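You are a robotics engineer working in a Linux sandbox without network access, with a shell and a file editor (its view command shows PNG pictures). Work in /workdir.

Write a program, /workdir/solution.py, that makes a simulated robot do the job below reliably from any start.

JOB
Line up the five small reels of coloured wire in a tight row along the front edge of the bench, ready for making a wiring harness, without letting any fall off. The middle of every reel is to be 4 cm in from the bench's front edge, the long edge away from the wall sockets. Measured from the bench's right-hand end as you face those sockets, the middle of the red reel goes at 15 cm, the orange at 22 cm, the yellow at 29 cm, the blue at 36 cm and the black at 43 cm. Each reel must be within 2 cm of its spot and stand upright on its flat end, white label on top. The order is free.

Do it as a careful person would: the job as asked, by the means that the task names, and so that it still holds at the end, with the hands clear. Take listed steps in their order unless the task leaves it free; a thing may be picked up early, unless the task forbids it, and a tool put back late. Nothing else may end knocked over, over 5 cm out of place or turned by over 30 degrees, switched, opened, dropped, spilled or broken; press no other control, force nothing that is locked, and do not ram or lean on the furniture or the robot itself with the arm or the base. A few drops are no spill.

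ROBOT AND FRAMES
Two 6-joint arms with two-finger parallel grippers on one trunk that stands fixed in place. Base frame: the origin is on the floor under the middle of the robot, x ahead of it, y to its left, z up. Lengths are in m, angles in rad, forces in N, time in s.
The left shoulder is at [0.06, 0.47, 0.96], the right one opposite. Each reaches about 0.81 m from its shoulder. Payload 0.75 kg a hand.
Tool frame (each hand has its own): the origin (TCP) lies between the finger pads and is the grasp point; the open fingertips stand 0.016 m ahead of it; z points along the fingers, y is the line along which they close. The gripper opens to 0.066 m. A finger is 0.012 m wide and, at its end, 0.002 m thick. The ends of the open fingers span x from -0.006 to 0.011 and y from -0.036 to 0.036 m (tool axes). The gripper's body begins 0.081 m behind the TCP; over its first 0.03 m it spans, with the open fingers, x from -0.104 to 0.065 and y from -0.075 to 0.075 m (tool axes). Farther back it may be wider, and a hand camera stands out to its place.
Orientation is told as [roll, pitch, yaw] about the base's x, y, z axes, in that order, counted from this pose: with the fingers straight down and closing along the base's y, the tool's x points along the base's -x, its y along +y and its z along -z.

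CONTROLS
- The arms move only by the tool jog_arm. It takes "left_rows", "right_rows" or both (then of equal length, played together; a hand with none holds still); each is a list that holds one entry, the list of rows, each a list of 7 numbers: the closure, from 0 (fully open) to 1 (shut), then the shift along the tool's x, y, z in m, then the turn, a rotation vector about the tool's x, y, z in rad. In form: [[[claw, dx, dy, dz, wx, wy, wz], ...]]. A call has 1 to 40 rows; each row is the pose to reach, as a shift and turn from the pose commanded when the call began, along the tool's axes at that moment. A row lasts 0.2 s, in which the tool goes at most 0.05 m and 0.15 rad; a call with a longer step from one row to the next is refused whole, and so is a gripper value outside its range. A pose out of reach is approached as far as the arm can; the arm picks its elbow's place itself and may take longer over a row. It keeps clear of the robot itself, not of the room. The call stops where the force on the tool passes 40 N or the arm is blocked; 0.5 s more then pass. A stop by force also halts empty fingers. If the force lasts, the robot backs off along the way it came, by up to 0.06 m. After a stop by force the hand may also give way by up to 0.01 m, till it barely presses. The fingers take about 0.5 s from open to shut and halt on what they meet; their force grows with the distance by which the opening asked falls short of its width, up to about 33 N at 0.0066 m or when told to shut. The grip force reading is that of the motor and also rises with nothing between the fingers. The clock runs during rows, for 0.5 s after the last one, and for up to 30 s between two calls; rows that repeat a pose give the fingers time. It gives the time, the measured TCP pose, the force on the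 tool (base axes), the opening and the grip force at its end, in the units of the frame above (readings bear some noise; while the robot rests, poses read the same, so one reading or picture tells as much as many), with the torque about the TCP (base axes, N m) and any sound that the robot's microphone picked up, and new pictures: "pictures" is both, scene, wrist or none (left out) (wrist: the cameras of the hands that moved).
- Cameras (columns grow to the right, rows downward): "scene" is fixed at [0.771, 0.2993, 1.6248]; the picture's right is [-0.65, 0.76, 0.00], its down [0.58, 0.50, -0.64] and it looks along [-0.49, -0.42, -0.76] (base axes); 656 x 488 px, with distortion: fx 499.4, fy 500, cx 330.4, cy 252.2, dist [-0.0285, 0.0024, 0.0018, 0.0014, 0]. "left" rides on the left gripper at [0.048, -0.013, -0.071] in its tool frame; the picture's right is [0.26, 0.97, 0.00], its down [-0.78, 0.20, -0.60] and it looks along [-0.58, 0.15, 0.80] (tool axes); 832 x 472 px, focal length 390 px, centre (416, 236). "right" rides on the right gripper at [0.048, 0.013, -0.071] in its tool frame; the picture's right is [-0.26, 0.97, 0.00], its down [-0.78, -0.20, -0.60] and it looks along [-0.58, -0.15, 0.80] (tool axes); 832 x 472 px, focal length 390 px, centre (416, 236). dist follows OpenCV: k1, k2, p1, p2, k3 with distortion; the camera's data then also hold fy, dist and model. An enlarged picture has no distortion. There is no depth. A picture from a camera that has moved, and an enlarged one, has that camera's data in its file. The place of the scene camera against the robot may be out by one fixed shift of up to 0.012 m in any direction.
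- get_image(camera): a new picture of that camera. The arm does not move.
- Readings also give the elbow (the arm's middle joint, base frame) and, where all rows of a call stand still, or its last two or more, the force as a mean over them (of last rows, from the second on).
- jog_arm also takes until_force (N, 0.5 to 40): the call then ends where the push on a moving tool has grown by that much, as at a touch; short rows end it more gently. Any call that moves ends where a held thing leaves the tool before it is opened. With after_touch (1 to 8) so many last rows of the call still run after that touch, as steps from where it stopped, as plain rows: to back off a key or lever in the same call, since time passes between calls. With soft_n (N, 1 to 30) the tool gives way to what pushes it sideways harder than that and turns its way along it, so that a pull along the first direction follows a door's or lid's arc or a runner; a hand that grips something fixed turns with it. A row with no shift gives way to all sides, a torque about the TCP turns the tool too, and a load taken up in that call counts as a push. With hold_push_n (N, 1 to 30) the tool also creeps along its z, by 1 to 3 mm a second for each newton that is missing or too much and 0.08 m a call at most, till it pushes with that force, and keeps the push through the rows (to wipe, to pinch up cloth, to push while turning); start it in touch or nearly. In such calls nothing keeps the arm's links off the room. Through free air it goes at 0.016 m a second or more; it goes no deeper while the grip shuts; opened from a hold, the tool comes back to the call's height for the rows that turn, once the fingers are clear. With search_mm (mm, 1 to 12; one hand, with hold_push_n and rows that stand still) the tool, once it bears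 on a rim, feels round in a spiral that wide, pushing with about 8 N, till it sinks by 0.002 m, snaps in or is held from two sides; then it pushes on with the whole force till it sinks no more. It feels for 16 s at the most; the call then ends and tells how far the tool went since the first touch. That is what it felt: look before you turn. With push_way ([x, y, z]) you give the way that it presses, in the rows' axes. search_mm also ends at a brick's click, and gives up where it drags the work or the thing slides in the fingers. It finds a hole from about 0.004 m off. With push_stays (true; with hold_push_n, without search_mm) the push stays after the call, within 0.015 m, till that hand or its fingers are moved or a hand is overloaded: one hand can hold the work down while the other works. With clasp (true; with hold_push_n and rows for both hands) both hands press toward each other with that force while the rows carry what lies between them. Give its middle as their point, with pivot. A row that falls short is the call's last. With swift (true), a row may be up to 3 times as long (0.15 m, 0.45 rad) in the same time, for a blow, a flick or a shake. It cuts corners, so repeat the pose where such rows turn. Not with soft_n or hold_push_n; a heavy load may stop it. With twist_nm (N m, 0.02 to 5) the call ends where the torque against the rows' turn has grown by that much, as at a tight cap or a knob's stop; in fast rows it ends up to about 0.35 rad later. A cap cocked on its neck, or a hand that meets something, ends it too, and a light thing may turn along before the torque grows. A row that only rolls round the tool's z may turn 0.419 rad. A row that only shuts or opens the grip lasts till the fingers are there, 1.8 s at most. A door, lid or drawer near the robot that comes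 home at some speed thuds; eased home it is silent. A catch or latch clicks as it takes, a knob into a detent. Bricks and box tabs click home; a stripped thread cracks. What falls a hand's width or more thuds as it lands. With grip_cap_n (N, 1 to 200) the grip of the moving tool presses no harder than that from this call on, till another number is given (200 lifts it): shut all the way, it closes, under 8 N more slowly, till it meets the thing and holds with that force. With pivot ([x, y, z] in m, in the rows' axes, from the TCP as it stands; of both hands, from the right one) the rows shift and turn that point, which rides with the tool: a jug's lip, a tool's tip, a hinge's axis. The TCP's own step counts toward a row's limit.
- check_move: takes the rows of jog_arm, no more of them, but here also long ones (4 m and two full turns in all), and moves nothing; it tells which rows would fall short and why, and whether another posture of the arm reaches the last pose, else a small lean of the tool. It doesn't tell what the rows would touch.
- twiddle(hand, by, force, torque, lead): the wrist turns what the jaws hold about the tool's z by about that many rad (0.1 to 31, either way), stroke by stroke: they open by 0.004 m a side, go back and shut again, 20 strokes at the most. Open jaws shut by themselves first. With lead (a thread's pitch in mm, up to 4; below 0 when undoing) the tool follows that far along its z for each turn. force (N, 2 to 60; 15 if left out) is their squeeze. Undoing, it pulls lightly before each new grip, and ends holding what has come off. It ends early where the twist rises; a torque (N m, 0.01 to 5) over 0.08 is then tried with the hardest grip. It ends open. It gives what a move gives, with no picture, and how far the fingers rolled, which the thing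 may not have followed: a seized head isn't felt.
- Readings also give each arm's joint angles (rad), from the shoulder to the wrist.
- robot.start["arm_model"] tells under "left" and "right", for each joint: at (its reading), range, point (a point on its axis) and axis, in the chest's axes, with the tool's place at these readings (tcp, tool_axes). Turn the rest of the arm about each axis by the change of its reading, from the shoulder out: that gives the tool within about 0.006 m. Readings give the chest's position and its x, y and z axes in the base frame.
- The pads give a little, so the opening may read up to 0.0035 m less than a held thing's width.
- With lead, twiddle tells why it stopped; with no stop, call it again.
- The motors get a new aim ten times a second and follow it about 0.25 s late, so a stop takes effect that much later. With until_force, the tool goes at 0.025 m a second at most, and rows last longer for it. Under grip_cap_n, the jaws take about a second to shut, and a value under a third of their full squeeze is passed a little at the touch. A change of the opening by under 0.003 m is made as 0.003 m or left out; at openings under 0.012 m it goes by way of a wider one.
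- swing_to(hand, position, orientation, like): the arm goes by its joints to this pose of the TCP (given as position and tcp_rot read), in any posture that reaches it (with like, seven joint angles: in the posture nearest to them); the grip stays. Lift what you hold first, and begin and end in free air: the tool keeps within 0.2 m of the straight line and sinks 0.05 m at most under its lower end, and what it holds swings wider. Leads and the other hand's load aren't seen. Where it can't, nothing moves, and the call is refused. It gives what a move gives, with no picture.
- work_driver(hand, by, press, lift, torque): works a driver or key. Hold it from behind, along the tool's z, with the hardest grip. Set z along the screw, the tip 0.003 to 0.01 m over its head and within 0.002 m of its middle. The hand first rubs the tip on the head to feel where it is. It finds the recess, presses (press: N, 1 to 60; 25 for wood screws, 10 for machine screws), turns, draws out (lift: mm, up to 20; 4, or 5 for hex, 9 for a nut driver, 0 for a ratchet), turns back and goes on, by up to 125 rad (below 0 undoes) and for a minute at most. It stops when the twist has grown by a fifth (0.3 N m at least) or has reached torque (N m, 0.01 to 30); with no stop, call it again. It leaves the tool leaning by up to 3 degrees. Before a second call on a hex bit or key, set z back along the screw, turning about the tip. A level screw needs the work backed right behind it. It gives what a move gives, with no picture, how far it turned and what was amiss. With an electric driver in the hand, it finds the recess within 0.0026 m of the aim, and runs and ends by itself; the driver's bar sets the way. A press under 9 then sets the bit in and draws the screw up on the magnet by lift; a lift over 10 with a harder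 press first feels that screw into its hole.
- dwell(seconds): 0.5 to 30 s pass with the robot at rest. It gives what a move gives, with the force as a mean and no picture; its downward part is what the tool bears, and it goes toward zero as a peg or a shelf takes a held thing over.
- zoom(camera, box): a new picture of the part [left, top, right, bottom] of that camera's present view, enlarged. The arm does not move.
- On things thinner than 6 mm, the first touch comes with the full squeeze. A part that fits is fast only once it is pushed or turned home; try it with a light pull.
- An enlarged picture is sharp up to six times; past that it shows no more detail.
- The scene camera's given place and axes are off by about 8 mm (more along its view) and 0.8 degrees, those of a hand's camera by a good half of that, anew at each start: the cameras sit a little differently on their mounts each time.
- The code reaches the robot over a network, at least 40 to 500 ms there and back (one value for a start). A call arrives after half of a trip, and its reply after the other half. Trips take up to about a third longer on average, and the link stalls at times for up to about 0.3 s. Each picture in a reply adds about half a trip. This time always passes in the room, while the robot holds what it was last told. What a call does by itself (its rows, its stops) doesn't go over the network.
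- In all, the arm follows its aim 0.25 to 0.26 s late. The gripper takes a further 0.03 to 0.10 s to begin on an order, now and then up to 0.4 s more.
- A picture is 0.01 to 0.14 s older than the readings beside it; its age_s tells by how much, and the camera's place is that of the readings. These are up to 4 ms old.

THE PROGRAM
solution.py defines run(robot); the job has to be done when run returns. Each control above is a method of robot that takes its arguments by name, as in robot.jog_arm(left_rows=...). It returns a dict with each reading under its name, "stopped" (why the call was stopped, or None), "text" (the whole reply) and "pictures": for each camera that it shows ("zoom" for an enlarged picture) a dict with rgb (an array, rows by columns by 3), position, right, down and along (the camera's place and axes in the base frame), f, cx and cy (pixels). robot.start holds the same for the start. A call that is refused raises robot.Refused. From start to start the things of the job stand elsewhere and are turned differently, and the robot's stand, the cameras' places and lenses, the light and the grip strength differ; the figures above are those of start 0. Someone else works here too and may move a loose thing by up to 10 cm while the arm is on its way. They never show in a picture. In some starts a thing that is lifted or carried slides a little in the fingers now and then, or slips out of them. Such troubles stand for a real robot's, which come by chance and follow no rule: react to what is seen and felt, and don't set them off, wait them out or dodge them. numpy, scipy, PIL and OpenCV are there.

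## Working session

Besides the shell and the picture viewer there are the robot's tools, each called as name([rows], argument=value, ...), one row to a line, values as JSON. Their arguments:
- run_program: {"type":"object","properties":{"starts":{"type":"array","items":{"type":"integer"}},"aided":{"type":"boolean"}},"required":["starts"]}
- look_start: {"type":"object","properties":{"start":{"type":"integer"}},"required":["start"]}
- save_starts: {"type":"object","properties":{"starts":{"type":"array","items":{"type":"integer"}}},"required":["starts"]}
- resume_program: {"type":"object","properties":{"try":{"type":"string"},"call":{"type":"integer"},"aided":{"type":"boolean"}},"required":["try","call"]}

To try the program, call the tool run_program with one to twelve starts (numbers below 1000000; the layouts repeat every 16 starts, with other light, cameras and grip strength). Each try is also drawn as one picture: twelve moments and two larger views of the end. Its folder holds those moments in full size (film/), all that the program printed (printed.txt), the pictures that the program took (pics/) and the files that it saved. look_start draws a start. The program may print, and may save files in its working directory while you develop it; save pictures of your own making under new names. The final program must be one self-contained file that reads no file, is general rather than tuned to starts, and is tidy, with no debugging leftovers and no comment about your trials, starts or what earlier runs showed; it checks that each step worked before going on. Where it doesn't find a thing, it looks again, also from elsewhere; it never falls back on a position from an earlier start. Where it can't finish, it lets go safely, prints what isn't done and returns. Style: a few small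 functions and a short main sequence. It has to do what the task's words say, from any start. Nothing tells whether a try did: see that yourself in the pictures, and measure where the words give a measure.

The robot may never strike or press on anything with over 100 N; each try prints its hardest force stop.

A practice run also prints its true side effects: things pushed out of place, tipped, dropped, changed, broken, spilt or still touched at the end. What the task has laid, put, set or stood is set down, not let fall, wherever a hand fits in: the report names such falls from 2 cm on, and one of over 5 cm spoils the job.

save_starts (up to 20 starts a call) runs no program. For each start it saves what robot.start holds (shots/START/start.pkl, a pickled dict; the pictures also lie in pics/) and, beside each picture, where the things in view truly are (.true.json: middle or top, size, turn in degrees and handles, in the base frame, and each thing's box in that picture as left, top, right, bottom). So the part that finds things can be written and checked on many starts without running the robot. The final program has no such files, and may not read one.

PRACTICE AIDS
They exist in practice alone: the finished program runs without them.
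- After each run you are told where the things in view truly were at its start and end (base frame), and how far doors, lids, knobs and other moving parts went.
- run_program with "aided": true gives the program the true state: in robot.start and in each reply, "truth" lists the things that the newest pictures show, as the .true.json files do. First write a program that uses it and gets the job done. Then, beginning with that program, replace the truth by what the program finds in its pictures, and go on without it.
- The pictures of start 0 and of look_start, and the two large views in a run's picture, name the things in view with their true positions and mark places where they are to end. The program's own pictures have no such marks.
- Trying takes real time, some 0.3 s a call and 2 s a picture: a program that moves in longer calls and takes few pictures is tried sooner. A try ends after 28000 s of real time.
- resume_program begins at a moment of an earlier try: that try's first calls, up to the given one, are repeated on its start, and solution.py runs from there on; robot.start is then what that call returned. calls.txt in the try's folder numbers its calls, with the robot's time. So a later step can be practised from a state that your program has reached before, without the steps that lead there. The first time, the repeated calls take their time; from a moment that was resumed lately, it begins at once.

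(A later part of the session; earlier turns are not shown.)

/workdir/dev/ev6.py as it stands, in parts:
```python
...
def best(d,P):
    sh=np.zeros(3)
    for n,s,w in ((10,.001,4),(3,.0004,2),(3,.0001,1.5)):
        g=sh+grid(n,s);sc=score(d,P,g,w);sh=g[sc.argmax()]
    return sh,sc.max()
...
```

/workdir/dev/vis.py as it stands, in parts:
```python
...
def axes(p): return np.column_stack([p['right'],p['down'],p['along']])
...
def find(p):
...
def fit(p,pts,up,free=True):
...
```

View /tmp/a.png

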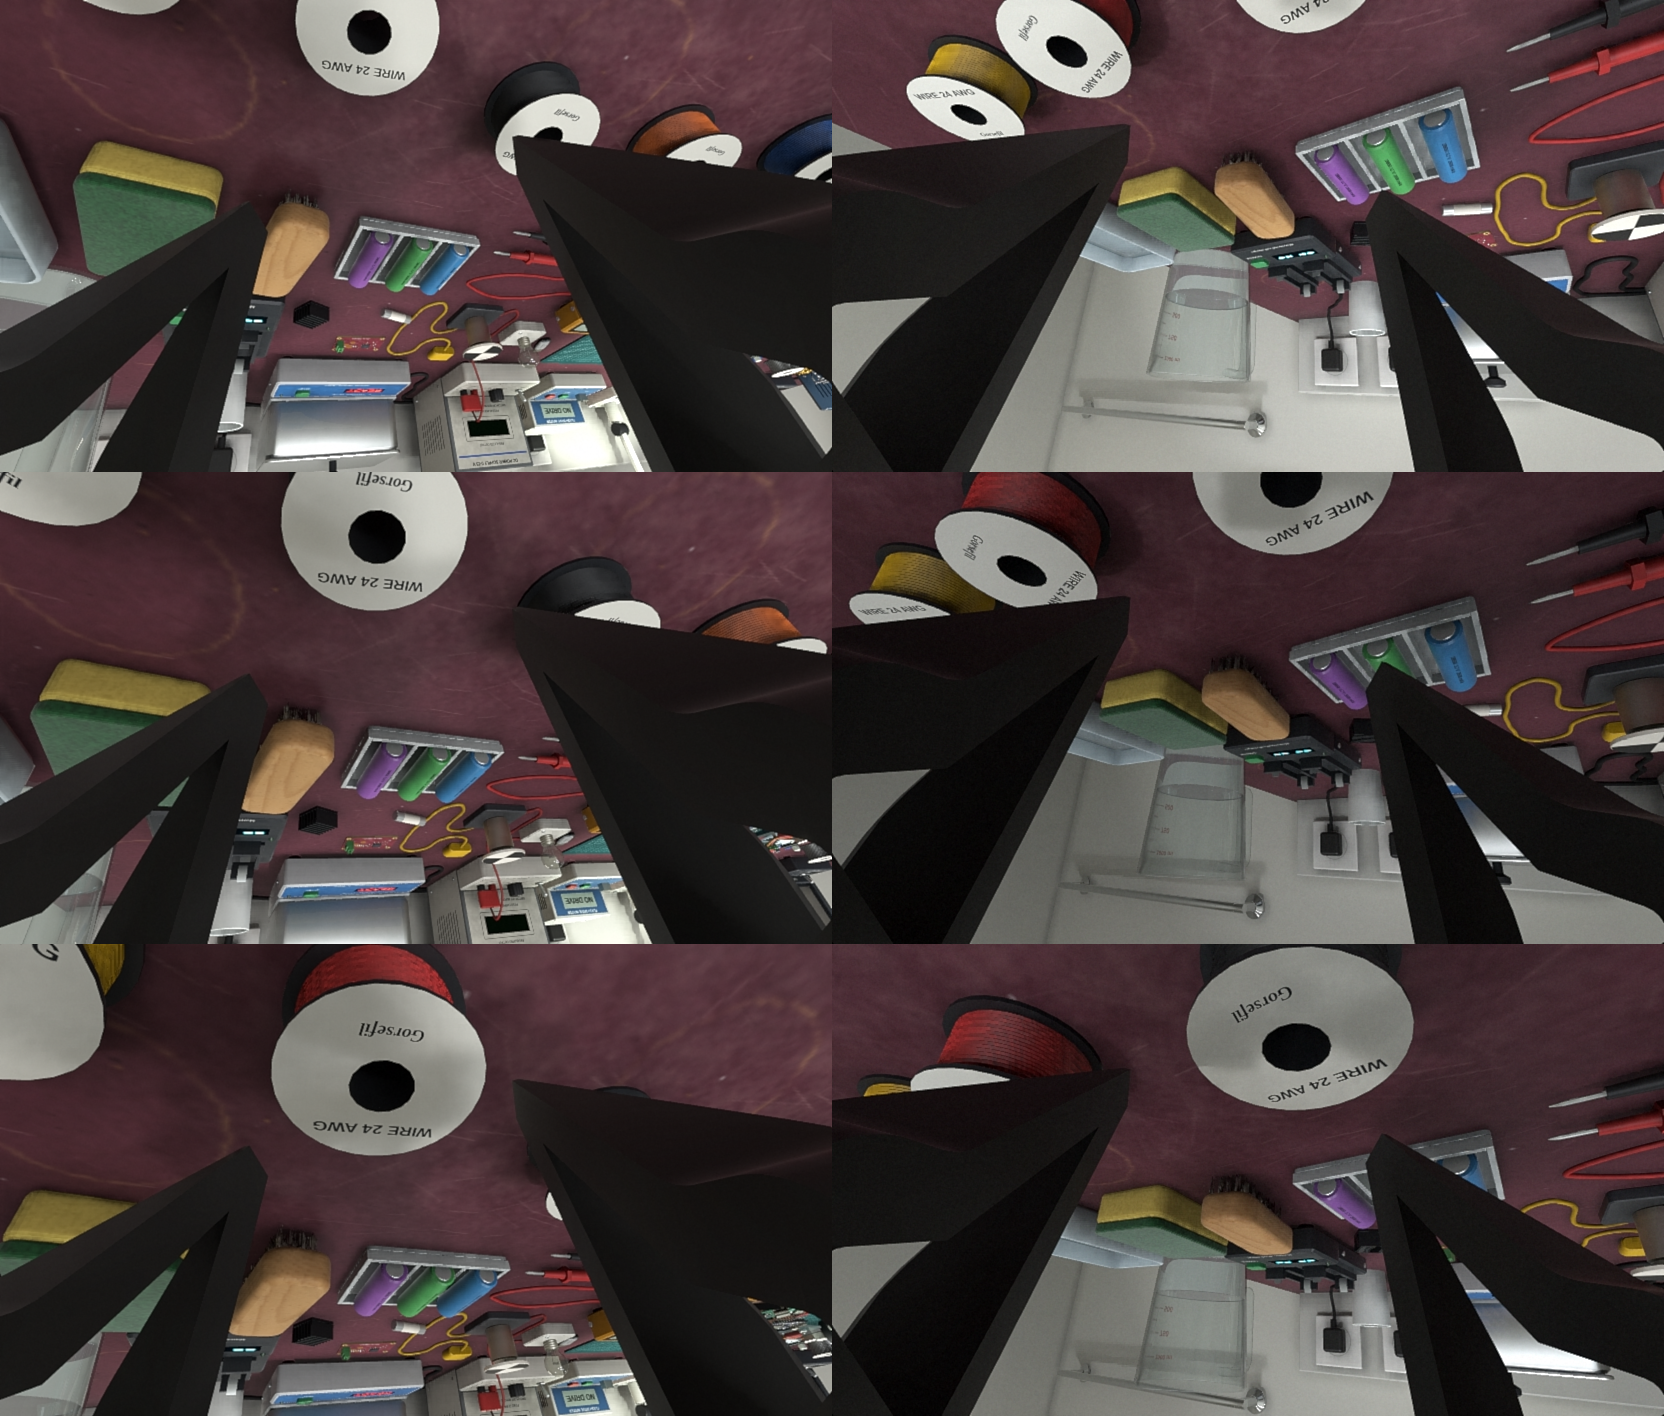

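```bash
cd /workdir/dev; cat > ev7.py <<'EOF'
from vis import *
import pickle,json
src=open('ev6.py').read().split('for it in range(3)')[0]
exec(src)
P=np.array([[.0125,.0455,-.010],[.0069,.0355,.016],[.0061,.033,.016],[-.0028,.033,.016],[-.0079,.033,-.015]])
np.set_printoptions(precision=1,suppress=True,linewidth=200)
R0=np.diag([-1.,1,-1])
def toolR(r): return Rot.from_euler('xyz',r).as_matrix()@R0
def level(n):
    ax=np.cross(n,[0,0,1.]); return Rot.from_rotvec(ax).as_matrix()
def ana(tag,h,r,T):
    p=r['pictures'][h];R=toolR(r[h+'_tcp_rot']);t=np.array(r[h+'_position'])
    c=R.T@(p['position']-t);A=R.T@axes(p)
    d=(h,0,p,c,A,cv2.GaussianBlur(np.log(p['rgb'].max(2)+10.).astype(np.float32),(0,0),1))
    sh,sc=best(d,P)
    s=f'{tag} {h} mount {sh*1000} {sc:.2f}'
    for e,pts in find(p):
        cc,n,res=fit(p,pts,axes(p)[2])
        if res>.4 or np.linalg.norm(cc)>.5: continue
        nw=axes(p)@n
        W=t+level(nw)@R@(c+sh+A@cc)
        k=np.argmin(np.linalg.norm(T-W,axis=1))
        s+=f' | err {(W-T[k])*1000} n {np.degrees(nw[:2])} d{np.linalg.norm(cc):.2f} r{res:.2f}'
    print(s)
L=pickle.load(open('../runs/005_start1/log.pkl','rb'))
T=np.array([[0.495, -0.197, 0.83], [0.499, -0.108, 0.83], [0.52, 0.0, 0.83], [0.51, 0.11, 0.83], [0.48, 0.22, 0.83]])
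for tag,h,r in L:
    if h and h in r['pictures']: ana(tag,h,r,T)
for h in ('left','right'):
  for i in list(range(0,16))+[17,33,49]:
    s=pickle.load(open(f'../shots/{i}/start.pkl','rb'))
    T=np.array([x['centre'] for x in json.load(open(f'../shots/{i}/pics/000_scene.true.json'))['things'] if 'reel' in x['name']])+[0,0,.015]
    ana(i,h,s,T)
EOF
python3 ev7.py
```

```text
hover right mount [-0.6  6.6  1.7] 0.32
down right mount [-1.   5.9  4.2] 0.18
down right mount [-0.8  6.9  2.3] 0.29 | err [-0.7  4.5  0.1] n [-2.4  0.2] d0.11 r0.19
again right mount [-1.4  6.5  4.1] 0.27 | err [ 0.5  4.2 -0. ] n [-2.5  0.4] d0.11 r0.18
up right mount [-0.8  6.7  2.2] 0.31
hover left mount [ 0.4 -1.6 -2.9] 0.34 | err [ 7.4  6.4 -1.4] n [4.5 2.1] d0.21 r0.15
down left mount [ 0.6 -1.6 -3.1] 0.40
down left mount [ 0.  -1.6 -2.4] 0.35 | err [ 4.1  7.4 -0.9] n [3.9 1.5] d0.11 r0.21
again left mount [ 0.4 -1.6 -2.5] 0.37 | err [4.1 7.7 0.5] n [4.  1.6] d0.10 r0.17
up left mount [ 0.3 -1.8 -2.5] 0.39 | err [3.4 8.9 3.8] n [4.1 2.1] d0.29 r0.11
0 left mount [-2.2 -1.8  3.2] 0.42 | err [ 1.8 14.7  2.7] n [ 0.3 -0.8] d0.35 r0.11 | err [-4.2 10.6  2.7] n [ 0.4 -1.1] d0.34 r0.12
1 left mount [ 0.3 -1.8 -3. ] 0.39 | err [-5.   6.3  5.2] n [4.8 1.8] d0.35 r0.12 | err [-6.2  3.5  5.3] n [4.9 1.5] d0.35 r0.15
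2 left mount [-3.4  1.1  2.7] 0.40 | err [-0.4 -0.9  1.5] n [-1.5 -0.6] d0.31 r0.09
3 left mount [-1.4 -1.7  4.1] 0.44 | err [3.5 5.6 1. ] n [ 0.4 -2.4] d0.34 r0.14 | err [4.2 4.6 1.2] n [ 0.4 -2.4] d0.33 r0.11
4 left mount [-5.7 -4.3  3.3] 0.34 | err [ 0.4 -6.9 -1.6] n [-2.1 -1.5] d0.37 r0.11 | err [ 3.2 -9.3 -0.8] n [-2.3 -2. ] d0.37 r0.09
5 left mount [-3.4  0.2 -3.5] 0.44 | err [ 0.1 17.5  2.6] n [ 1.4 -1.1] d0.34 r0.15 | err [-6.8 13.1  1.1] n [ 1.2 -1.4] d0.33 r0.11
6 left mount [ 0.9  3.5 -6.5] 0.37 | err [-2.1  7.8  3.6] n [5.6 2.5] d0.31 r0.14
7 left mount [-2.6  3.3  4.2] 0.39 | err [ 14.6 -26.7  -1.7] n [-2.2 -5.7] d0.38 r0.12 | err [ 22.4 -17.4   1.1] n [-2.7 -3.7] d0.39 r0.12 | err [ -6.3 -16.5   0.8] n [-3.  -3.5] d0.38 r0.10
8 left mount [ 0.9  0.7 -6.7] 0.46 | err [ 1.8  5.1 -1.5] n [ 4.  -0.7] d0.37 r0.16 | err [ 3.5  4.5 -2.1] n [ 3.9 -0.9] d0.37 r0.15
9 left mount [-7.4  0.7 10.5] 0.36 | err [3.2 7.3 1.8] n [-0.6 -2.1] d0.33 r0.11 | err [-0.6  4.6  2.9] n [-0.6 -2.3] d0.33 r0.10
10 left mount [-1.   1.4 10.7] 0.36 | err [-6.2 -2.6  3.6] n [-0.4  1.9] d0.41 r0.13 | err [-6.6 -4.8  4.1] n [-0.3  1.8] d0.40 r0.13
11 left mount [-0.7  1.7 -2. ] 0.44 | err [-1.7 16.9  4.1] n [5.5 2. ] d0.35 r0.12 | err [-7.8 12.4  2.2] n [5.2 1.5] d0.35 r0.11
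12 left mount [-2.5 -0.8  3.1] 0.40 | err [ 0.5 -3.5  0.2] n [-4.6 -0.5] d0.28 r0.11
13 left mount [ 3.2  2.2 -7.1] 0.39 | err [-2.3  7.7  6.6] n [2.8 1.8] d0.40 r0.10 | err [-11.9   4.    3.9] n [1.8 1.7] d0.40 r0.11
14 left mount [-6.1 -3.9  7.8] 0.31 | err [ -0.8 -11.5  -1.2] n [-3.2 -0.3] d0.24 r0.09
15 left mount [-9.1  3.7  8.3] 0.36 | err [-1.1 -2.7  1.2] n [0.1 0.1] d0.30 r0.11
17 left mount [0.3 4.  1. ] 0.42 | err [-3.8  7.3  3.5] n [3.7 1.9] d0.31 r0.13
33 left mount [-2.  -4.9  2.7] 0.35 | err [-7.5  7.8  5.8] n [4.5 1.2] d0.42 r0.15 | err [-9.   5.2  5.8] n [4.5 1. ] d0.41 r0.16
49 left mount [-7.4 -1.2 -1.2] 0.37 | err [-7.2  4.4  7.4] n [4.7 1.4] d0.41 r0.16 | err [-7.9  1.3  6.4] n [4.5 1.1] d0.41 r0.14
0 right mount [-0.4 -2.1  5.4] 0.40
1 right mount [-1.8  6.5  2.8] 0.33 | err [-1.6 18.5  4.8] n [-1.6 -0.7] d0.42 r0.11 | err [-7.5 17.6  1.6] n [-2.1 -0.6] d0.42 r0.13
2 right mount [-4.9  3.2  4.2] 0.40 | err [-0.2 -3.   0.8] n [-0.7  2.1] d0.26 r0.12
3 right mount [-1.2  4.4 -4.7] 0.42 | err [-1.9 -4.   3.6] n [ 1.6 -0.8] d0.34 r0.09
4 right mount [-1.7  0.8 -6.1] 0.45 | err [-2.4 -0.7  0.9] n [-0.4 -0.4] d0.34 r0.09 | err [ 0.3 -2.6  1.5] n [-0.4 -0.7] d0.32 r0.10
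5 right mount [-1.  -4.2  3.7] 0.41 | err [ 2.7 11.7 -0.1] n [-3.2  2.4] d0.37 r0.14 | err [-2.   9.3 -0.7] n [-3.5  2.1] d0.36 r0.11
6 right mount [-2.1  0.3 -5.7] 0.38 | err [-1.9 -3.9  2.3] n [-0.7 -1.8] d0.34 r0.14
7 right mount [ 2.7  3.2 -1.7] 0.37 | err [-5.  10.9  6.6] n [ 1.7 -3.2] d0.40 r0.11 | err [-14.4   3.6   0.6] n [ 1.1 -3.8] d0.44 r0.11 | err [-8.   7.2  5.6] n [ 1.4 -3.6] d0.38 r0.11
8 right mount [ 1.5 -1.2 -1.3] 0.45 | err [ 1.3 13.   0.6] n [-4.   1.7] d0.42 r0.13 | err [-1.7  9.9 -3.3] n [-4.4  1.5] d0.41 r0.12
9 right mount [-3.8 -0.6  0.9] 0.32 | err [-1.3 -4.1  4.3] n [ 0.6 -0.1] d0.38 r0.14 | err [-0.2 -5.5  4.2] n [ 0.6 -0.3] d0.37 r0.17
10 right mount [-4.7 -1.3 -1.2] 0.43 | err [-4.9 -9.  -0.9] n [ 1.1 -0.2] d0.35 r0.17 | err [-0.6 -8.7  0.3] n [ 1.4 -0.2] d0.33 r0.15
11 right mount [ 3.  -1.8  2.8] 0.39 | err [5.  8.4 2.2] n [-3.9  3. ] d0.37 r0.15 | err [1.1 7.9 0.6] n [-4.3  3.1] d0.37 r0.12
12 right mount [-3.3 -4.  -7.2] 0.49 | err [4.1 4.  1.7] n [-0.4  0.8] d0.39 r0.14 | err [-1.   3.1 -0. ] n [-0.7  0.7] d0.40 r0.12
13 right mount [ 0.5  0.1 -2.3] 0.41 | err [-2.  -1.2  2.6] n [ 0.8 -1.2] d0.31 r0.12
14 right mount [1.3 1.6 0.7] 0.44 | err [-3.1 -2.1  5.1] n [ 2.6 -4.2] d0.28 r0.09
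15 right mount [-0.1  1.  -1.5] 0.38 | err [  3.9 -10.6   1.7] n [1.5 2.7] d0.38 r0.13 | err [  5.  -11.8   0.8] n [1.5 2.5] d0.35 r0.11
17 right mount [-5.   1.6 -0.2] 0.41 | err [-0.2 12.6  4.1] n [-2.  -0.8] d0.38 r0.11 | err [-5.3 11.1  0.9] n [-2.5 -1. ] d0.38 r0.10
33 right mount [ 7.1  4.5 -3.8] 0.39 | err [ 0.6 17.1  1.3] n [-1.5 -0.6] d0.45 r0.16 | err [-4.  16.  -0.8] n [-1.8 -0.7] d0.44 r0.14
49 right mount [-2.2 -3.6  3.5] 0.44 | err [-2.2 14.4  5.1] n [-1.7 -0.8] d0.41 r0.11
```

```bash
cat > /workdir/solution.py <<'EOF'
import numpy as np, pickle
from scipy.spatial.transform import Rotation as Rot
def run(robot):
    LOG=[]
    for k,(x,y,z,yaw,lean) in enumerate([(.17,.2,1.15,.5,.15),(.22,.17,1.18,.35,.15)]):
        for h,s in (('left',1),('right',-1)):
            r=robot.swing_to(hand=h,position=[x,s*y,z],orientation=[0,-lean,-s*yaw-(.25 if h=='left' else -.0)])
        if k==0:
            LOG.append(('open',robot.jog_arm(left_rows=[[[0]*7]],right_rows=[[[0]*7]],pictures='wrist')))
        LOG.append((k,robot.jog_arm(left_rows=[[[1]+[0]*6]],right_rows=[[[1]+[0]*6]],pictures='wrist')))
    print(LOG[-1][1]['text'])
    pickle.dump((robot.start,LOG),open('log.pkl','wb'))
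EOF
```

```text
(no output)
```

run_program(starts=[0,5,7,10,11,13,14], aided=true)

```text
start 0: the program ran to its end; ended at 10 s after 7 calls; force stops 0; side effects: none; picture: runs/007_start0/film.png
truly, at the start (base frame, m): wire reel middle [0.52, -0.113, 0.815], turned -74.0 degrees; electronics bench middle [0.773, 0.55, 0.4], turned -90.0 degrees; wire reel middle [0.51, 0.11, 0.815], turned -90.0 degrees; wire reel middle [0.503, -0.201, 0.815], turned -21.0 degrees; wire reel middle [0.48, 0.22, 0.815], turned -90.0 degrees; wire reel middle [0.52, 0.0, 0.815], turned -90.0 degrees; meter probe middle [0.622, 0.112, 0.805], turned -90.0 degrees; probe lead middle [0.622, 0.255, 0.815]; meter probe middle [0.652, 0.112, 0.805], turned -90.0 degrees; multimeter dial middle [0.677, 0.25, 0.839], turned to 0.0 degrees (shut 0.0, open 120.0); probe lead middle [0.693, 0.151, 0.809]; multimeter middle [0.689, 0.25, 0.82], turned -90.0 degrees; lithium cell middle [0.68, 0.02, 0.812], turned -90.0 degrees; lithium cell middle [0.68, -0.014, 0.812], turned -90.0 degrees
truly, at the end (base frame, m): wire reel middle [0.52, -0.113, 0.815], turned -74.0 degrees; electronics bench middle [0.773, 0.55, 0.4], turned -90.0 degrees; wire reel middle [0.51, 0.11, 0.815], turned -90.0 degrees; wire reel middle [0.503, -0.201, 0.815], turned -21.0 degrees; wire reel middle [0.48, 0.22, 0.815], turned -90.0 degrees; wire reel middle [0.52, 0.0, 0.815], turned -90.0 degrees
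truly, parts that move: multimeter dial turns from 0 (shut) to 120 (open) degrees: 0 at the start, 0 to 0 on the way, 0 at the end
time: 9.6
left_position: [0.2183, 0.1699, 1.1757]
left_tcp_rot: [0.004, -0.141, -0.607]
left_force: [-5.6, 10.2, -9.8]
left_mean force: [-5.31, 9.46, -10.84]
left_wrist_torque: [-0.32, -0.06, -0.08]
left_grip_width: 0.0
left_gripper_force: 24.0
left_joint angles: [1.127, -0.08, 0.0, 1.276, -0.075, 1.824, 0.497]
left_elbow: [0.075, 0.4381, 1.2641]
right_position: [0.2189, -0.1702, 1.1771]
right_tcp_rot: [-0.007, -0.143, 0.358]
right_force: [-7.0, -11.2, -12.6]
right_mean force: [-5.97, -11.83, -12.79]
right_wrist_torque: [0.39, -0.17, 0.09]
right_grip_width: 0.0
right_gripper_force: 26.1
right_joint angles: [1.145, -0.061, 0.0, 1.251, -0.11, 1.854, 0.752]
right_elbow: [0.0769, -0.432, 1.263]
left joints allow a turn about the tool's z of: [3.491, -2.443]
right joints allow a turn about the tool's z of: [2.269, -3.665]
chest position: [-0.0001, 0.0, 0.9599]
chest axes: [[1.0, 0.0, 0.0], [0.0, 1.0, 0.0], [0.0, 0.0, 1.0]]

start 5: the program ran to its end; ended at 8 s after 7 calls; force stops 0; side effects: none; picture: runs/007_start5/film.png
truly, at the start (base frame, m): wire reel middle [0.501, -0.123, 0.815], turned -179.0 degrees; electronics bench middle [0.773, 0.55, 0.4], turned -90.0 degrees; wire reel middle [0.51, 0.11, 0.815], turned -90.0 degrees; wire reel middle [0.513, -0.208, 0.815], turned 2.0 degrees; wire reel middle [0.48, 0.22, 0.815], turned -90.0 degrees; wire reel middle [0.52, 0.0, 0.815], turned -90.0 degrees; meter probe middle [0.622, 0.112, 0.805], turned -90.0 degrees; probe lead middle [0.622, 0.255, 0.815]; meter probe middle [0.652, 0.112, 0.805], turned -90.0 degrees; multimeter dial middle [0.677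, 0.25, 0.839], turned to 0.0 degrees (shut 0.0, open 120.0); sponge middle [0.665, -0.195, 0.816]; probe lead middle [0.693, 0.151, 0.809]; board brush middle [0.67, -0.115, 0.817], turned -10.0 degrees; lithium cell middle [0.68, 0.02, 0.812], turned -90.0 degrees; multimeter middle [0.689, 0.25, 0.82], turned -90.0 degrees; lithium cell middle [0.68, -0.014, 0.812], turned -90.0 degrees
truly, at the end (base frame, m): wire reel middle [0.501, -0.123, 0.815], turned -179.0 degrees; electronics bench middle [0.773, 0.55, 0.4], turned -90.0 degrees; wire reel middle [0.51, 0.11, 0.815], turned -90.0 degrees; wire reel middle [0.513, -0.208, 0.815], turned 2.0 degrees; wire reel middle [0.48, 0.22, 0.815], turned -90.0 degrees; wire reel middle [0.52, 0.0, 0.815], turned -90.0 degrees
truly, parts that move: multimeter dial turns from 0 (shut) to 120 (open) degrees: 0 at the start, 0 to 0 on the way, 0 at the end
time: 8.0
left_position: [0.2185, 0.1694, 1.1757]
left_tcp_rot: [0.005, -0.136, -0.613]
left_force: [-5.4, 10.8, -11.0]
left_mean force: [-5.69, 10.06, -11.99]
left_wrist_torque: [-0.34, -0.09, -0.07]
left_grip_width: 0.0
left_gripper_force: 24.4
left_joint angles: [1.127, -0.073, 0.0, 1.269, -0.075, 1.831, 0.492]
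left_elbow: [0.076, 0.4359, 1.2642]
right_position: [0.2191, -0.1695, 1.1756]
right_tcp_rot: [-0.005, -0.143, 0.358]
right_force: [-5.9, -10.8, -12.0]
right_mean force: [-5.72, -10.99, -13.12]
right_wrist_torque: [0.33, -0.3, 0.07]
right_grip_width: 0.0
right_gripper_force: 26.2
right_joint angles: [1.145, -0.061, 0.0, 1.255, -0.108, 1.848, 0.752]
right_elbow: [0.0769, -0.4321, 1.2632]
left joints allow a turn about the tool's z of: [3.491, -2.443]
right joints allow a turn about the tool's z of: [2.269, -3.665]
chest position: [-0.0002, -0.0001, 0.9601]
chest axes: [[1.0, 0.0, 0.0], [0.0, 1.0, 0.0], [0.0, 0.0, 1.0]]

start 7: the program ran to its end; ended at 8 s after 7 calls; force stops 0; side effects: none; picture: runs/007_start7/film.png
truly, at the start (base frame, m): wire reel middle [0.465, -0.185, 0.815], turned 104.0 degrees; electronics bench middle [0.723, 0.5, 0.4], turned -90.0 degrees; wire reel middle [0.46, 0.06, 0.815], turned -90.0 degrees; wire reel middle [0.479, -0.272, 0.815], turned 111.0 degrees; wire reel middle [0.43, 0.17, 0.815], turned -90.0 degrees; wire reel middle [0.47, -0.05, 0.815], turned -90.0 degrees; meter probe middle [0.572, 0.062, 0.805], turned -90.0 degrees; board brush middle [0.62, -0.165, 0.817], turned -10.0 degrees; sponge middle [0.615, -0.245, 0.816]; meter probe middle [0.602, 0.062, 0.805], turned -90.0 degrees; probe lead middle [0.572, 0.205, 0.815]; lithium cell middle [0.63, -0.098, 0.812], turned -90.0 degrees; lithium cell middle [0.63, -0.03, 0.812], turned -90.0 degrees; lithium cell middle [0.63, -0.064, 0.812], turned -90.0 degrees; cell tray middle [0.63, -0.065, 0.805], turned -90.0 degrees; water dish middle [0.618, -0.35, 0.816], turned -90.0 degrees
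truly, at the end (base frame, m): wire reel middle [0.465, -0.185, 0.815], turned 104.0 degrees; electronics bench middle [0.723, 0.5, 0.4], turned -90.0 degrees; wire reel middle [0.46, 0.06, 0.815], turned -90.0 degrees; wire reel middle [0.479, -0.272, 0.815], turned 111.0 degrees; wire reel middle [0.43, 0.17, 0.815], turned -90.0 degrees; wire reel middle [0.47, -0.05, 0.815], turned -90.0 degrees
time: 7.9
left_position: [0.2193, 0.1693, 1.1757]
left_tcp_rot: [0.007, -0.138, -0.607]
left_force: [-1.3, 0.8, 0.6]
left_mean force: [-1.38, 0.68, 0.77]
left_wrist_torque: [0.3, 0.08, -0.02]
left_grip_width: 0.0
left_gripper_force: 25.0
left_joint angles: [1.127, -0.072, 0.0, 1.267, -0.077, 1.831, 0.496]
left_elbow: [0.0761, 0.4359, 1.264]
right_position: [0.2185, -0.1696, 1.1756]
right_tcp_rot: [-0.005, -0.137, 0.36]
right_force: [-6.9, -11.9, -14.1]
right_mean force: [-6.68, -11.93, -14.24]
right_wrist_torque: [0.36, -0.06, 0.08]
right_grip_width: 0.0
right_gripper_force: 25.5
right_joint angles: [1.145, -0.061, 0.0, 1.255, -0.105, 1.852, 0.75]
right_elbow: [0.077, -0.4318, 1.2629]
left joints allow a turn about the tool's z of: [3.491, -2.443]
right joints allow a turn about the tool's z of: [2.269, -3.665]
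chest position: [-0.0001, 0.0001, 0.9601]
chest axes: [[1.0, 0.0, 0.0], [0.0, 1.0, 0.0], [0.0, 0.0, 1.0]]

start 10: the program ran to its end; ended at 8 s after 7 calls; force stops 0; side effects: none; picture: runs/007_start10/film.png
truly, at the start (base frame, m): wire reel middle [0.514, -0.093, 0.815], turned -174.0 degrees; electronics bench middle [0.773, 0.6, 0.4], turned -90.0 degrees; wire reel middle [0.51, 0.16, 0.815], turned -90.0 degrees; wire reel middle [0.516, -0.182, 0.815], turned 97.0 degrees; wire reel middle [0.48, 0.27, 0.815], turned -90.0 degrees; wire reel middle [0.52, 0.05, 0.815], turned -90.0 degrees; sponge middle [0.665, -0.145, 0.816]; board brush middle [0.67, -0.065, 0.817], turned -10.0 degrees; lithium cell middle [0.68, 0.002, 0.812], turned -90.0 degrees; water dish middle [0.668, -0.25, 0.816], turned -90.0 degrees; lithium cell middle [0.68, 0.036, 0.812], turned -90.0 degrees; cell tray middle [0.68, 0.035, 0.805], turned -90.0 degrees; meter probe middle [0.622, 0.162, 0.805], turned -90.0 degrees; lithium cell middle [0.68, 0.07, 0.812], turned -90.0 degrees; probe lead middle [0.622, 0.305, 0.815]; meter probe middle [0.652, 0.162, 0.805], turned -90.0 degrees
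truly, at the end (base frame, m): wire reel middle [0.514, -0.093, 0.815], turned -174.0 degrees; electronics bench middle [0.773, 0.6, 0.4], turned -90.0 degrees; wire reel middle [0.51, 0.16, 0.815], turned -90.0 degrees; wire reel middle [0.516, -0.182, 0.815], turned 97.0 degrees; wire reel middle [0.48, 0.27, 0.815], turned -90.0 degrees; wire reel middle [0.52, 0.05, 0.815], turned -90.0 degrees
time: 7.7
left_position: [0.2186, 0.1693, 1.1759]
left_tcp_rot: [0.005, -0.141, -0.606]
left_force: [-6.4, 11.4, -12.2]
left_mean force: [-5.74, 10.73, -12.82]
left_wrist_torque: [-0.4, -0.09, -0.12]
left_grip_width: 0.0
left_gripper_force: 21.9
left_joint angles: [1.129, -0.075, 0.0, 1.271, -0.077, 1.827, 0.499]
left_elbow: [0.0761, 0.4369, 1.2641]
right_position: [0.219, -0.1706, 1.1762]
right_tcp_rot: [-0.007, -0.14, 0.353]
right_force: [-1.8, -7.1, -6.7]
right_mean force: [-3.74, -8.47, -7.64]
right_wrist_torque: [-0.04, 0.11, 0.07]
right_grip_width: 0.0
right_gripper_force: 21.7
right_joint angles: [1.143, -0.061, 0.0, 1.253, -0.108, 1.855, 0.756]
right_elbow: [0.0769, -0.4322, 1.263]
left joints allow a turn about the tool's z of: [3.491, -2.443]
right joints allow a turn about the tool's z of: [2.269, -3.665]
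chest position: [0.0001, 0.0001, 0.96]
chest axes: [[1.0, 0.0, 0.0], [0.0, 1.0, 0.0], [0.0, 0.0, 1.0]]

start 11: the program ran to its end; ended at 10 s after 7 calls; force stops 0; side effects: none; picture: runs/007_start11/film.png
truly, at the start (base frame, m): wire reel middle [0.514, -0.193, 0.815], turned 22.0 degrees; electronics bench middle [0.773, 0.5, 0.4], turned -90.0 degrees; wire reel middle [0.51, 0.06, 0.815], turned -90.0 degrees; wire reel middle [0.51, -0.27, 0.815], turned -90.0 degrees; wire reel middle [0.48, 0.17, 0.815], turned -90.0 degrees; wire reel middle [0.52, -0.05, 0.815], turned -90.0 degrees; meter probe middle [0.622, 0.062, 0.805], turned -90.0 degrees; probe lead middle [0.622, 0.205, 0.815]; meter probe middle [0.652, 0.062, 0.805], turned -90.0 degrees; sponge middle [0.665, -0.245, 0.816]; multimeter dial middle [0.677, 0.2, 0.839], turned to 0.0 degrees (shut 0.0, open 120.0); board brush middle [0.67, -0.165, 0.817], turned -10.0 degrees; lithium cell middle [0.68, -0.03, 0.812], turned -90.0 degrees; probe lead middle [0.693, 0.101, 0.809]; lithium cell middle [0.68, -0.064, 0.812], turned -90.0 degrees; water dish middle [0.668, -0.35, 0.816], turned -90.0 degrees
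truly, at the end (base frame, m): wire reel middle [0.514, -0.193, 0.815], turned 22.0 degrees; electronics bench middle [0.773, 0.5, 0.4], turned -90.0 degrees; wire reel middle [0.51, 0.06, 0.815], turned -90.0 degrees; wire reel middle [0.51, -0.27, 0.815], turned -90.0 degrees; wire reel middle [0.48, 0.17, 0.815], turned -90.0 degrees; wire reel middle [0.52, -0.05, 0.815], turned -90.0 degrees
truly, parts that move: multimeter dial turns from 0 (shut) to 120 (open) degrees: 0 at the start, 0 to 0 on the way, 0 at the end
time: 9.4
left_position: [0.2185, 0.17, 1.176]
left_tcp_rot: [0.005, -0.14, -0.604]
left_force: [-6.3, 11.2, -12.1]
left_mean force: [-6.24, 11.53, -12.73]
left_wrist_torque: [-0.24, -0.08, -0.08]
left_grip_width: 0.0
left_gripper_force: 15.1
left_joint angles: [1.129, -0.077, 0.0, 1.271, -0.077, 1.829, 0.501]
left_elbow: [0.0761, 0.437, 1.264]
right_position: [0.2191, -0.1697, 1.1754]
right_tcp_rot: [-0.009, -0.14, 0.359]
right_force: [-6.6, -11.8, -14.9]
right_mean force: [-6.29, -13.1, -15.07]
right_wrist_torque: [0.33, -0.11, 0.08]
right_grip_width: 0.0
right_gripper_force: 16.2
right_joint angles: [1.145, -0.059, 0.0, 1.253, -0.108, 1.854, 0.75]
right_elbow: [0.077, -0.4319, 1.263]
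left joints allow a turn about the tool's z of: [3.491, -2.443]
right joints allow a turn about the tool's z of: [2.269, -3.665]
chest position: [-0.0001, 0.0001, 0.96]
chest axes: [[1.0, 0.0, 0.0], [0.0, 1.0, 0.0], [0.0, 0.0, 1.0]]

start 13: the program ran to its end; ended at 9 s after 7 calls; force stops 0; side effects: none; picture: runs/007_start13/film.png
truly, at the start (base frame, m): wire reel middle [0.461, -0.048, 0.815], turned -11.0 degrees; electronics bench middle [0.723, 0.6, 0.4], turned -90.0 degrees; wire reel middle [0.46, 0.16, 0.815], turned -90.0 degrees; wire reel middle [0.45, -0.18, 0.815], turned 97.0 degrees; wire reel middle [0.43, 0.27, 0.815], turned -90.0 degrees; wire reel middle [0.47, 0.05, 0.815], turned -90.0 degrees; sponge middle [0.615, -0.145, 0.816]; board brush middle [0.62, -0.065, 0.817], turned -10.0 degrees; water dish middle [0.618, -0.25, 0.816], turned -90.0 degrees; lithium cell middle [0.63, 0.002, 0.812], turned -90.0 degrees; meter probe middle [0.572, 0.162, 0.805], turned -90.0 degrees; lithium cell middle [0.63, 0.036, 0.812], turned -90.0 degrees; cell tray middle [0.63, 0.035, 0.805], turned -90.0 degrees; probe lead middle [0.572, 0.305, 0.815]; lithium cell middle [0.63, 0.07, 0.812], turned -90.0 degrees; meter probe middle [0.602, 0.162, 0.805], turned -90.0 degrees
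truly, at the end (base frame, m): wire reel middle [0.461, -0.048, 0.815], turned -11.0 degrees; electronics bench middle [0.723, 0.6, 0.4], turned -90.0 degrees; wire reel middle [0.46, 0.16, 0.815], turned -90.0 degrees; wire reel middle [0.45, -0.18, 0.815], turned 97.0 degrees; wire reel middle [0.43, 0.27, 0.815], turned -90.0 degrees; wire reel middle [0.47, 0.05, 0.815], turned -90.0 degrees
truly, parts that move: charge button slides from 0 (shut) to 3 (open) mm: -0 at the start, -0 to -0 on the way, -0 at the end
time: 9.1
left_position: [0.219, 0.1692, 1.1761]
left_tcp_rot: [0.007, -0.144, -0.606]
left_force: [-4.8, 9.7, -10.2]
left_mean force: [-4.68, 10.02, -11.0]
left_wrist_torque: [-0.25, -0.07, -0.09]
left_grip_width: 0.0
left_gripper_force: 25.1
left_joint angles: [1.129, -0.075, 0.0, 1.271, -0.079, 1.826, 0.499]
left_elbow: [0.076, 0.437, 1.264]
right_position: [0.2189, -0.1702, 1.1762]
right_tcp_rot: [-0.007, -0.143, 0.36]
right_force: [-6.5, -12.5, -14.0]
right_mean force: [-7.01, -12.43, -14.38]
right_wrist_torque: [0.42, -0.12, 0.1]
right_grip_width: 0.0
right_gripper_force: 24.3
right_joint angles: [1.147, -0.061, 0.0, 1.255, -0.11, 1.852, 0.752]
right_elbow: [0.077, -0.433, 1.2628]
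left joints allow a turn about the tool's z of: [3.491, -2.443]
right joints allow a turn about the tool's z of: [2.269, -3.665]
chest position: [0.0001, -0.0001, 0.9599]
chest axes: [[1.0, 0.0, 0.0], [0.0, 1.0, 0.0], [0.0, 0.0, 1.0]]

start 14: the program ran to its end; ended at 9 s after 7 calls; force stops 0; side effects: none; picture: runs/007_start14/film.png
truly, at the start (base frame, m): wire reel middle [0.423, -0.134, 0.815], turned -164.0 degrees; electronics bench middle [0.673, 0.55, 0.4], turned -90.0 degrees; wire reel middle [0.41, 0.11, 0.815], turned -90.0 degrees; wire reel middle [0.427, -0.227, 0.815], turned 60.0 degrees; wire reel middle [0.38, 0.22, 0.815], turned -90.0 degrees; wire reel middle [0.42, 0.0, 0.815], turned -90.0 degrees; meter probe middle [0.522, 0.112, 0.805], turned -90.0 degrees; meter probe middle [0.552, 0.112, 0.805], turned -90.0 degrees; sponge middle [0.565, -0.195, 0.816]; probe lead middle [0.522, 0.255, 0.815]; lithium cell middle [0.58, 0.02, 0.812], turned -90.0 degrees; water dish middle [0.568, -0.3, 0.816], turned -90.0 degrees; probe lead middle [0.593, 0.151, 0.809]; lithium cell middle [0.58, -0.014, 0.812], turned -90.0 degrees; board brush middle [0.57, -0.115, 0.817], turned -10.0 degrees; multimeter dial middle [0.577, 0.25, 0.839], turned to 0.0 degrees (shut 0.0, open 120.0)
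truly, at the end (base frame, m): wire reel middle [0.423, -0.134, 0.815], turned -164.0 degrees; electronics bench middle [0.673, 0.55, 0.4], turned -90.0 degrees; wire reel middle [0.41, 0.11, 0.815], turned -90.0 degrees; wire reel middle [0.427, -0.227, 0.815], turned 60.0 degrees; wire reel middle [0.38, 0.22, 0.815], turned -90.0 degrees; wire reel middle [0.42, 0.0, 0.815], turned -90.0 degrees
truly, parts that move: multimeter dial turns from 0 (shut) to 120 (open) degrees: 0 at the start, 0 to 0 on the way, 0 at the end; charge button slides from 0 (shut) to 3 (open) mm: -0 at the start, -0 to -0 on the way, -0 at the end; second sprung contact slides from 0 (shut) to 3 (open) mm: -0 at the start, -0 to -0 on the way, -0 at the end
time: 8.8
left_position: [0.2187, 0.17, 1.1763]
left_tcp_rot: [0.007, -0.145, -0.604]
left_force: [-4.0, 10.2, -12.0]
left_mean force: [-4.73, 10.85, -11.64]
left_wrist_torque: [-0.35, -0.08, -0.09]
left_grip_width: 0.0
left_gripper_force: 16.7
left_joint angles: [1.129, -0.079, 0.0, 1.272, -0.08, 1.826, 0.499]
left_elbow: [0.0751, 0.4369, 1.2639]
right_position: [0.2192, -0.1697, 1.1762]
right_tcp_rot: [-0.007, -0.139, 0.356]
right_force: [-6.3, -11.3, -11.7]
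right_mean force: [-5.38, -11.46, -12.19]
right_wrist_torque: [0.38, -0.07, 0.12]
right_grip_width: 0.0
right_gripper_force: 14.9
right_joint angles: [1.145, -0.059, 0.0, 1.251, -0.108, 1.854, 0.752]
right_elbow: [0.0769, -0.432, 1.2631]
left joints allow a turn about the tool's z of: [3.491, -2.443]
right joints allow a turn about the tool's z of: [2.269, -3.665]
chest position: [0.0001, -0.0001, 0.96]
chest axes: [[1.0, 0.0, 0.0], [0.0, 1.0, 0.0], [0.0, 0.0, 1.0]]
```

```bash
cd /workdir/dev; python3 -c "
import pickle,numpy as np
from PIL import Image
M=Image.new('RGB',(624*3,354*4))
for j,s in enumerate([11,10,14]):
    st,L=pickle.load(open(f'../runs/007_start{s}/log.pkl','rb'))
    k=0
    for tag,r in L[1:]:
        for h in ('left','right'):
            M.paste(Image.fromarray(r['pictures'][h]['rgb']).resize((624,354)),(624*j,354*k));k+=1
M.save('/tmp/a.png')"
```

```text
(no output)
```

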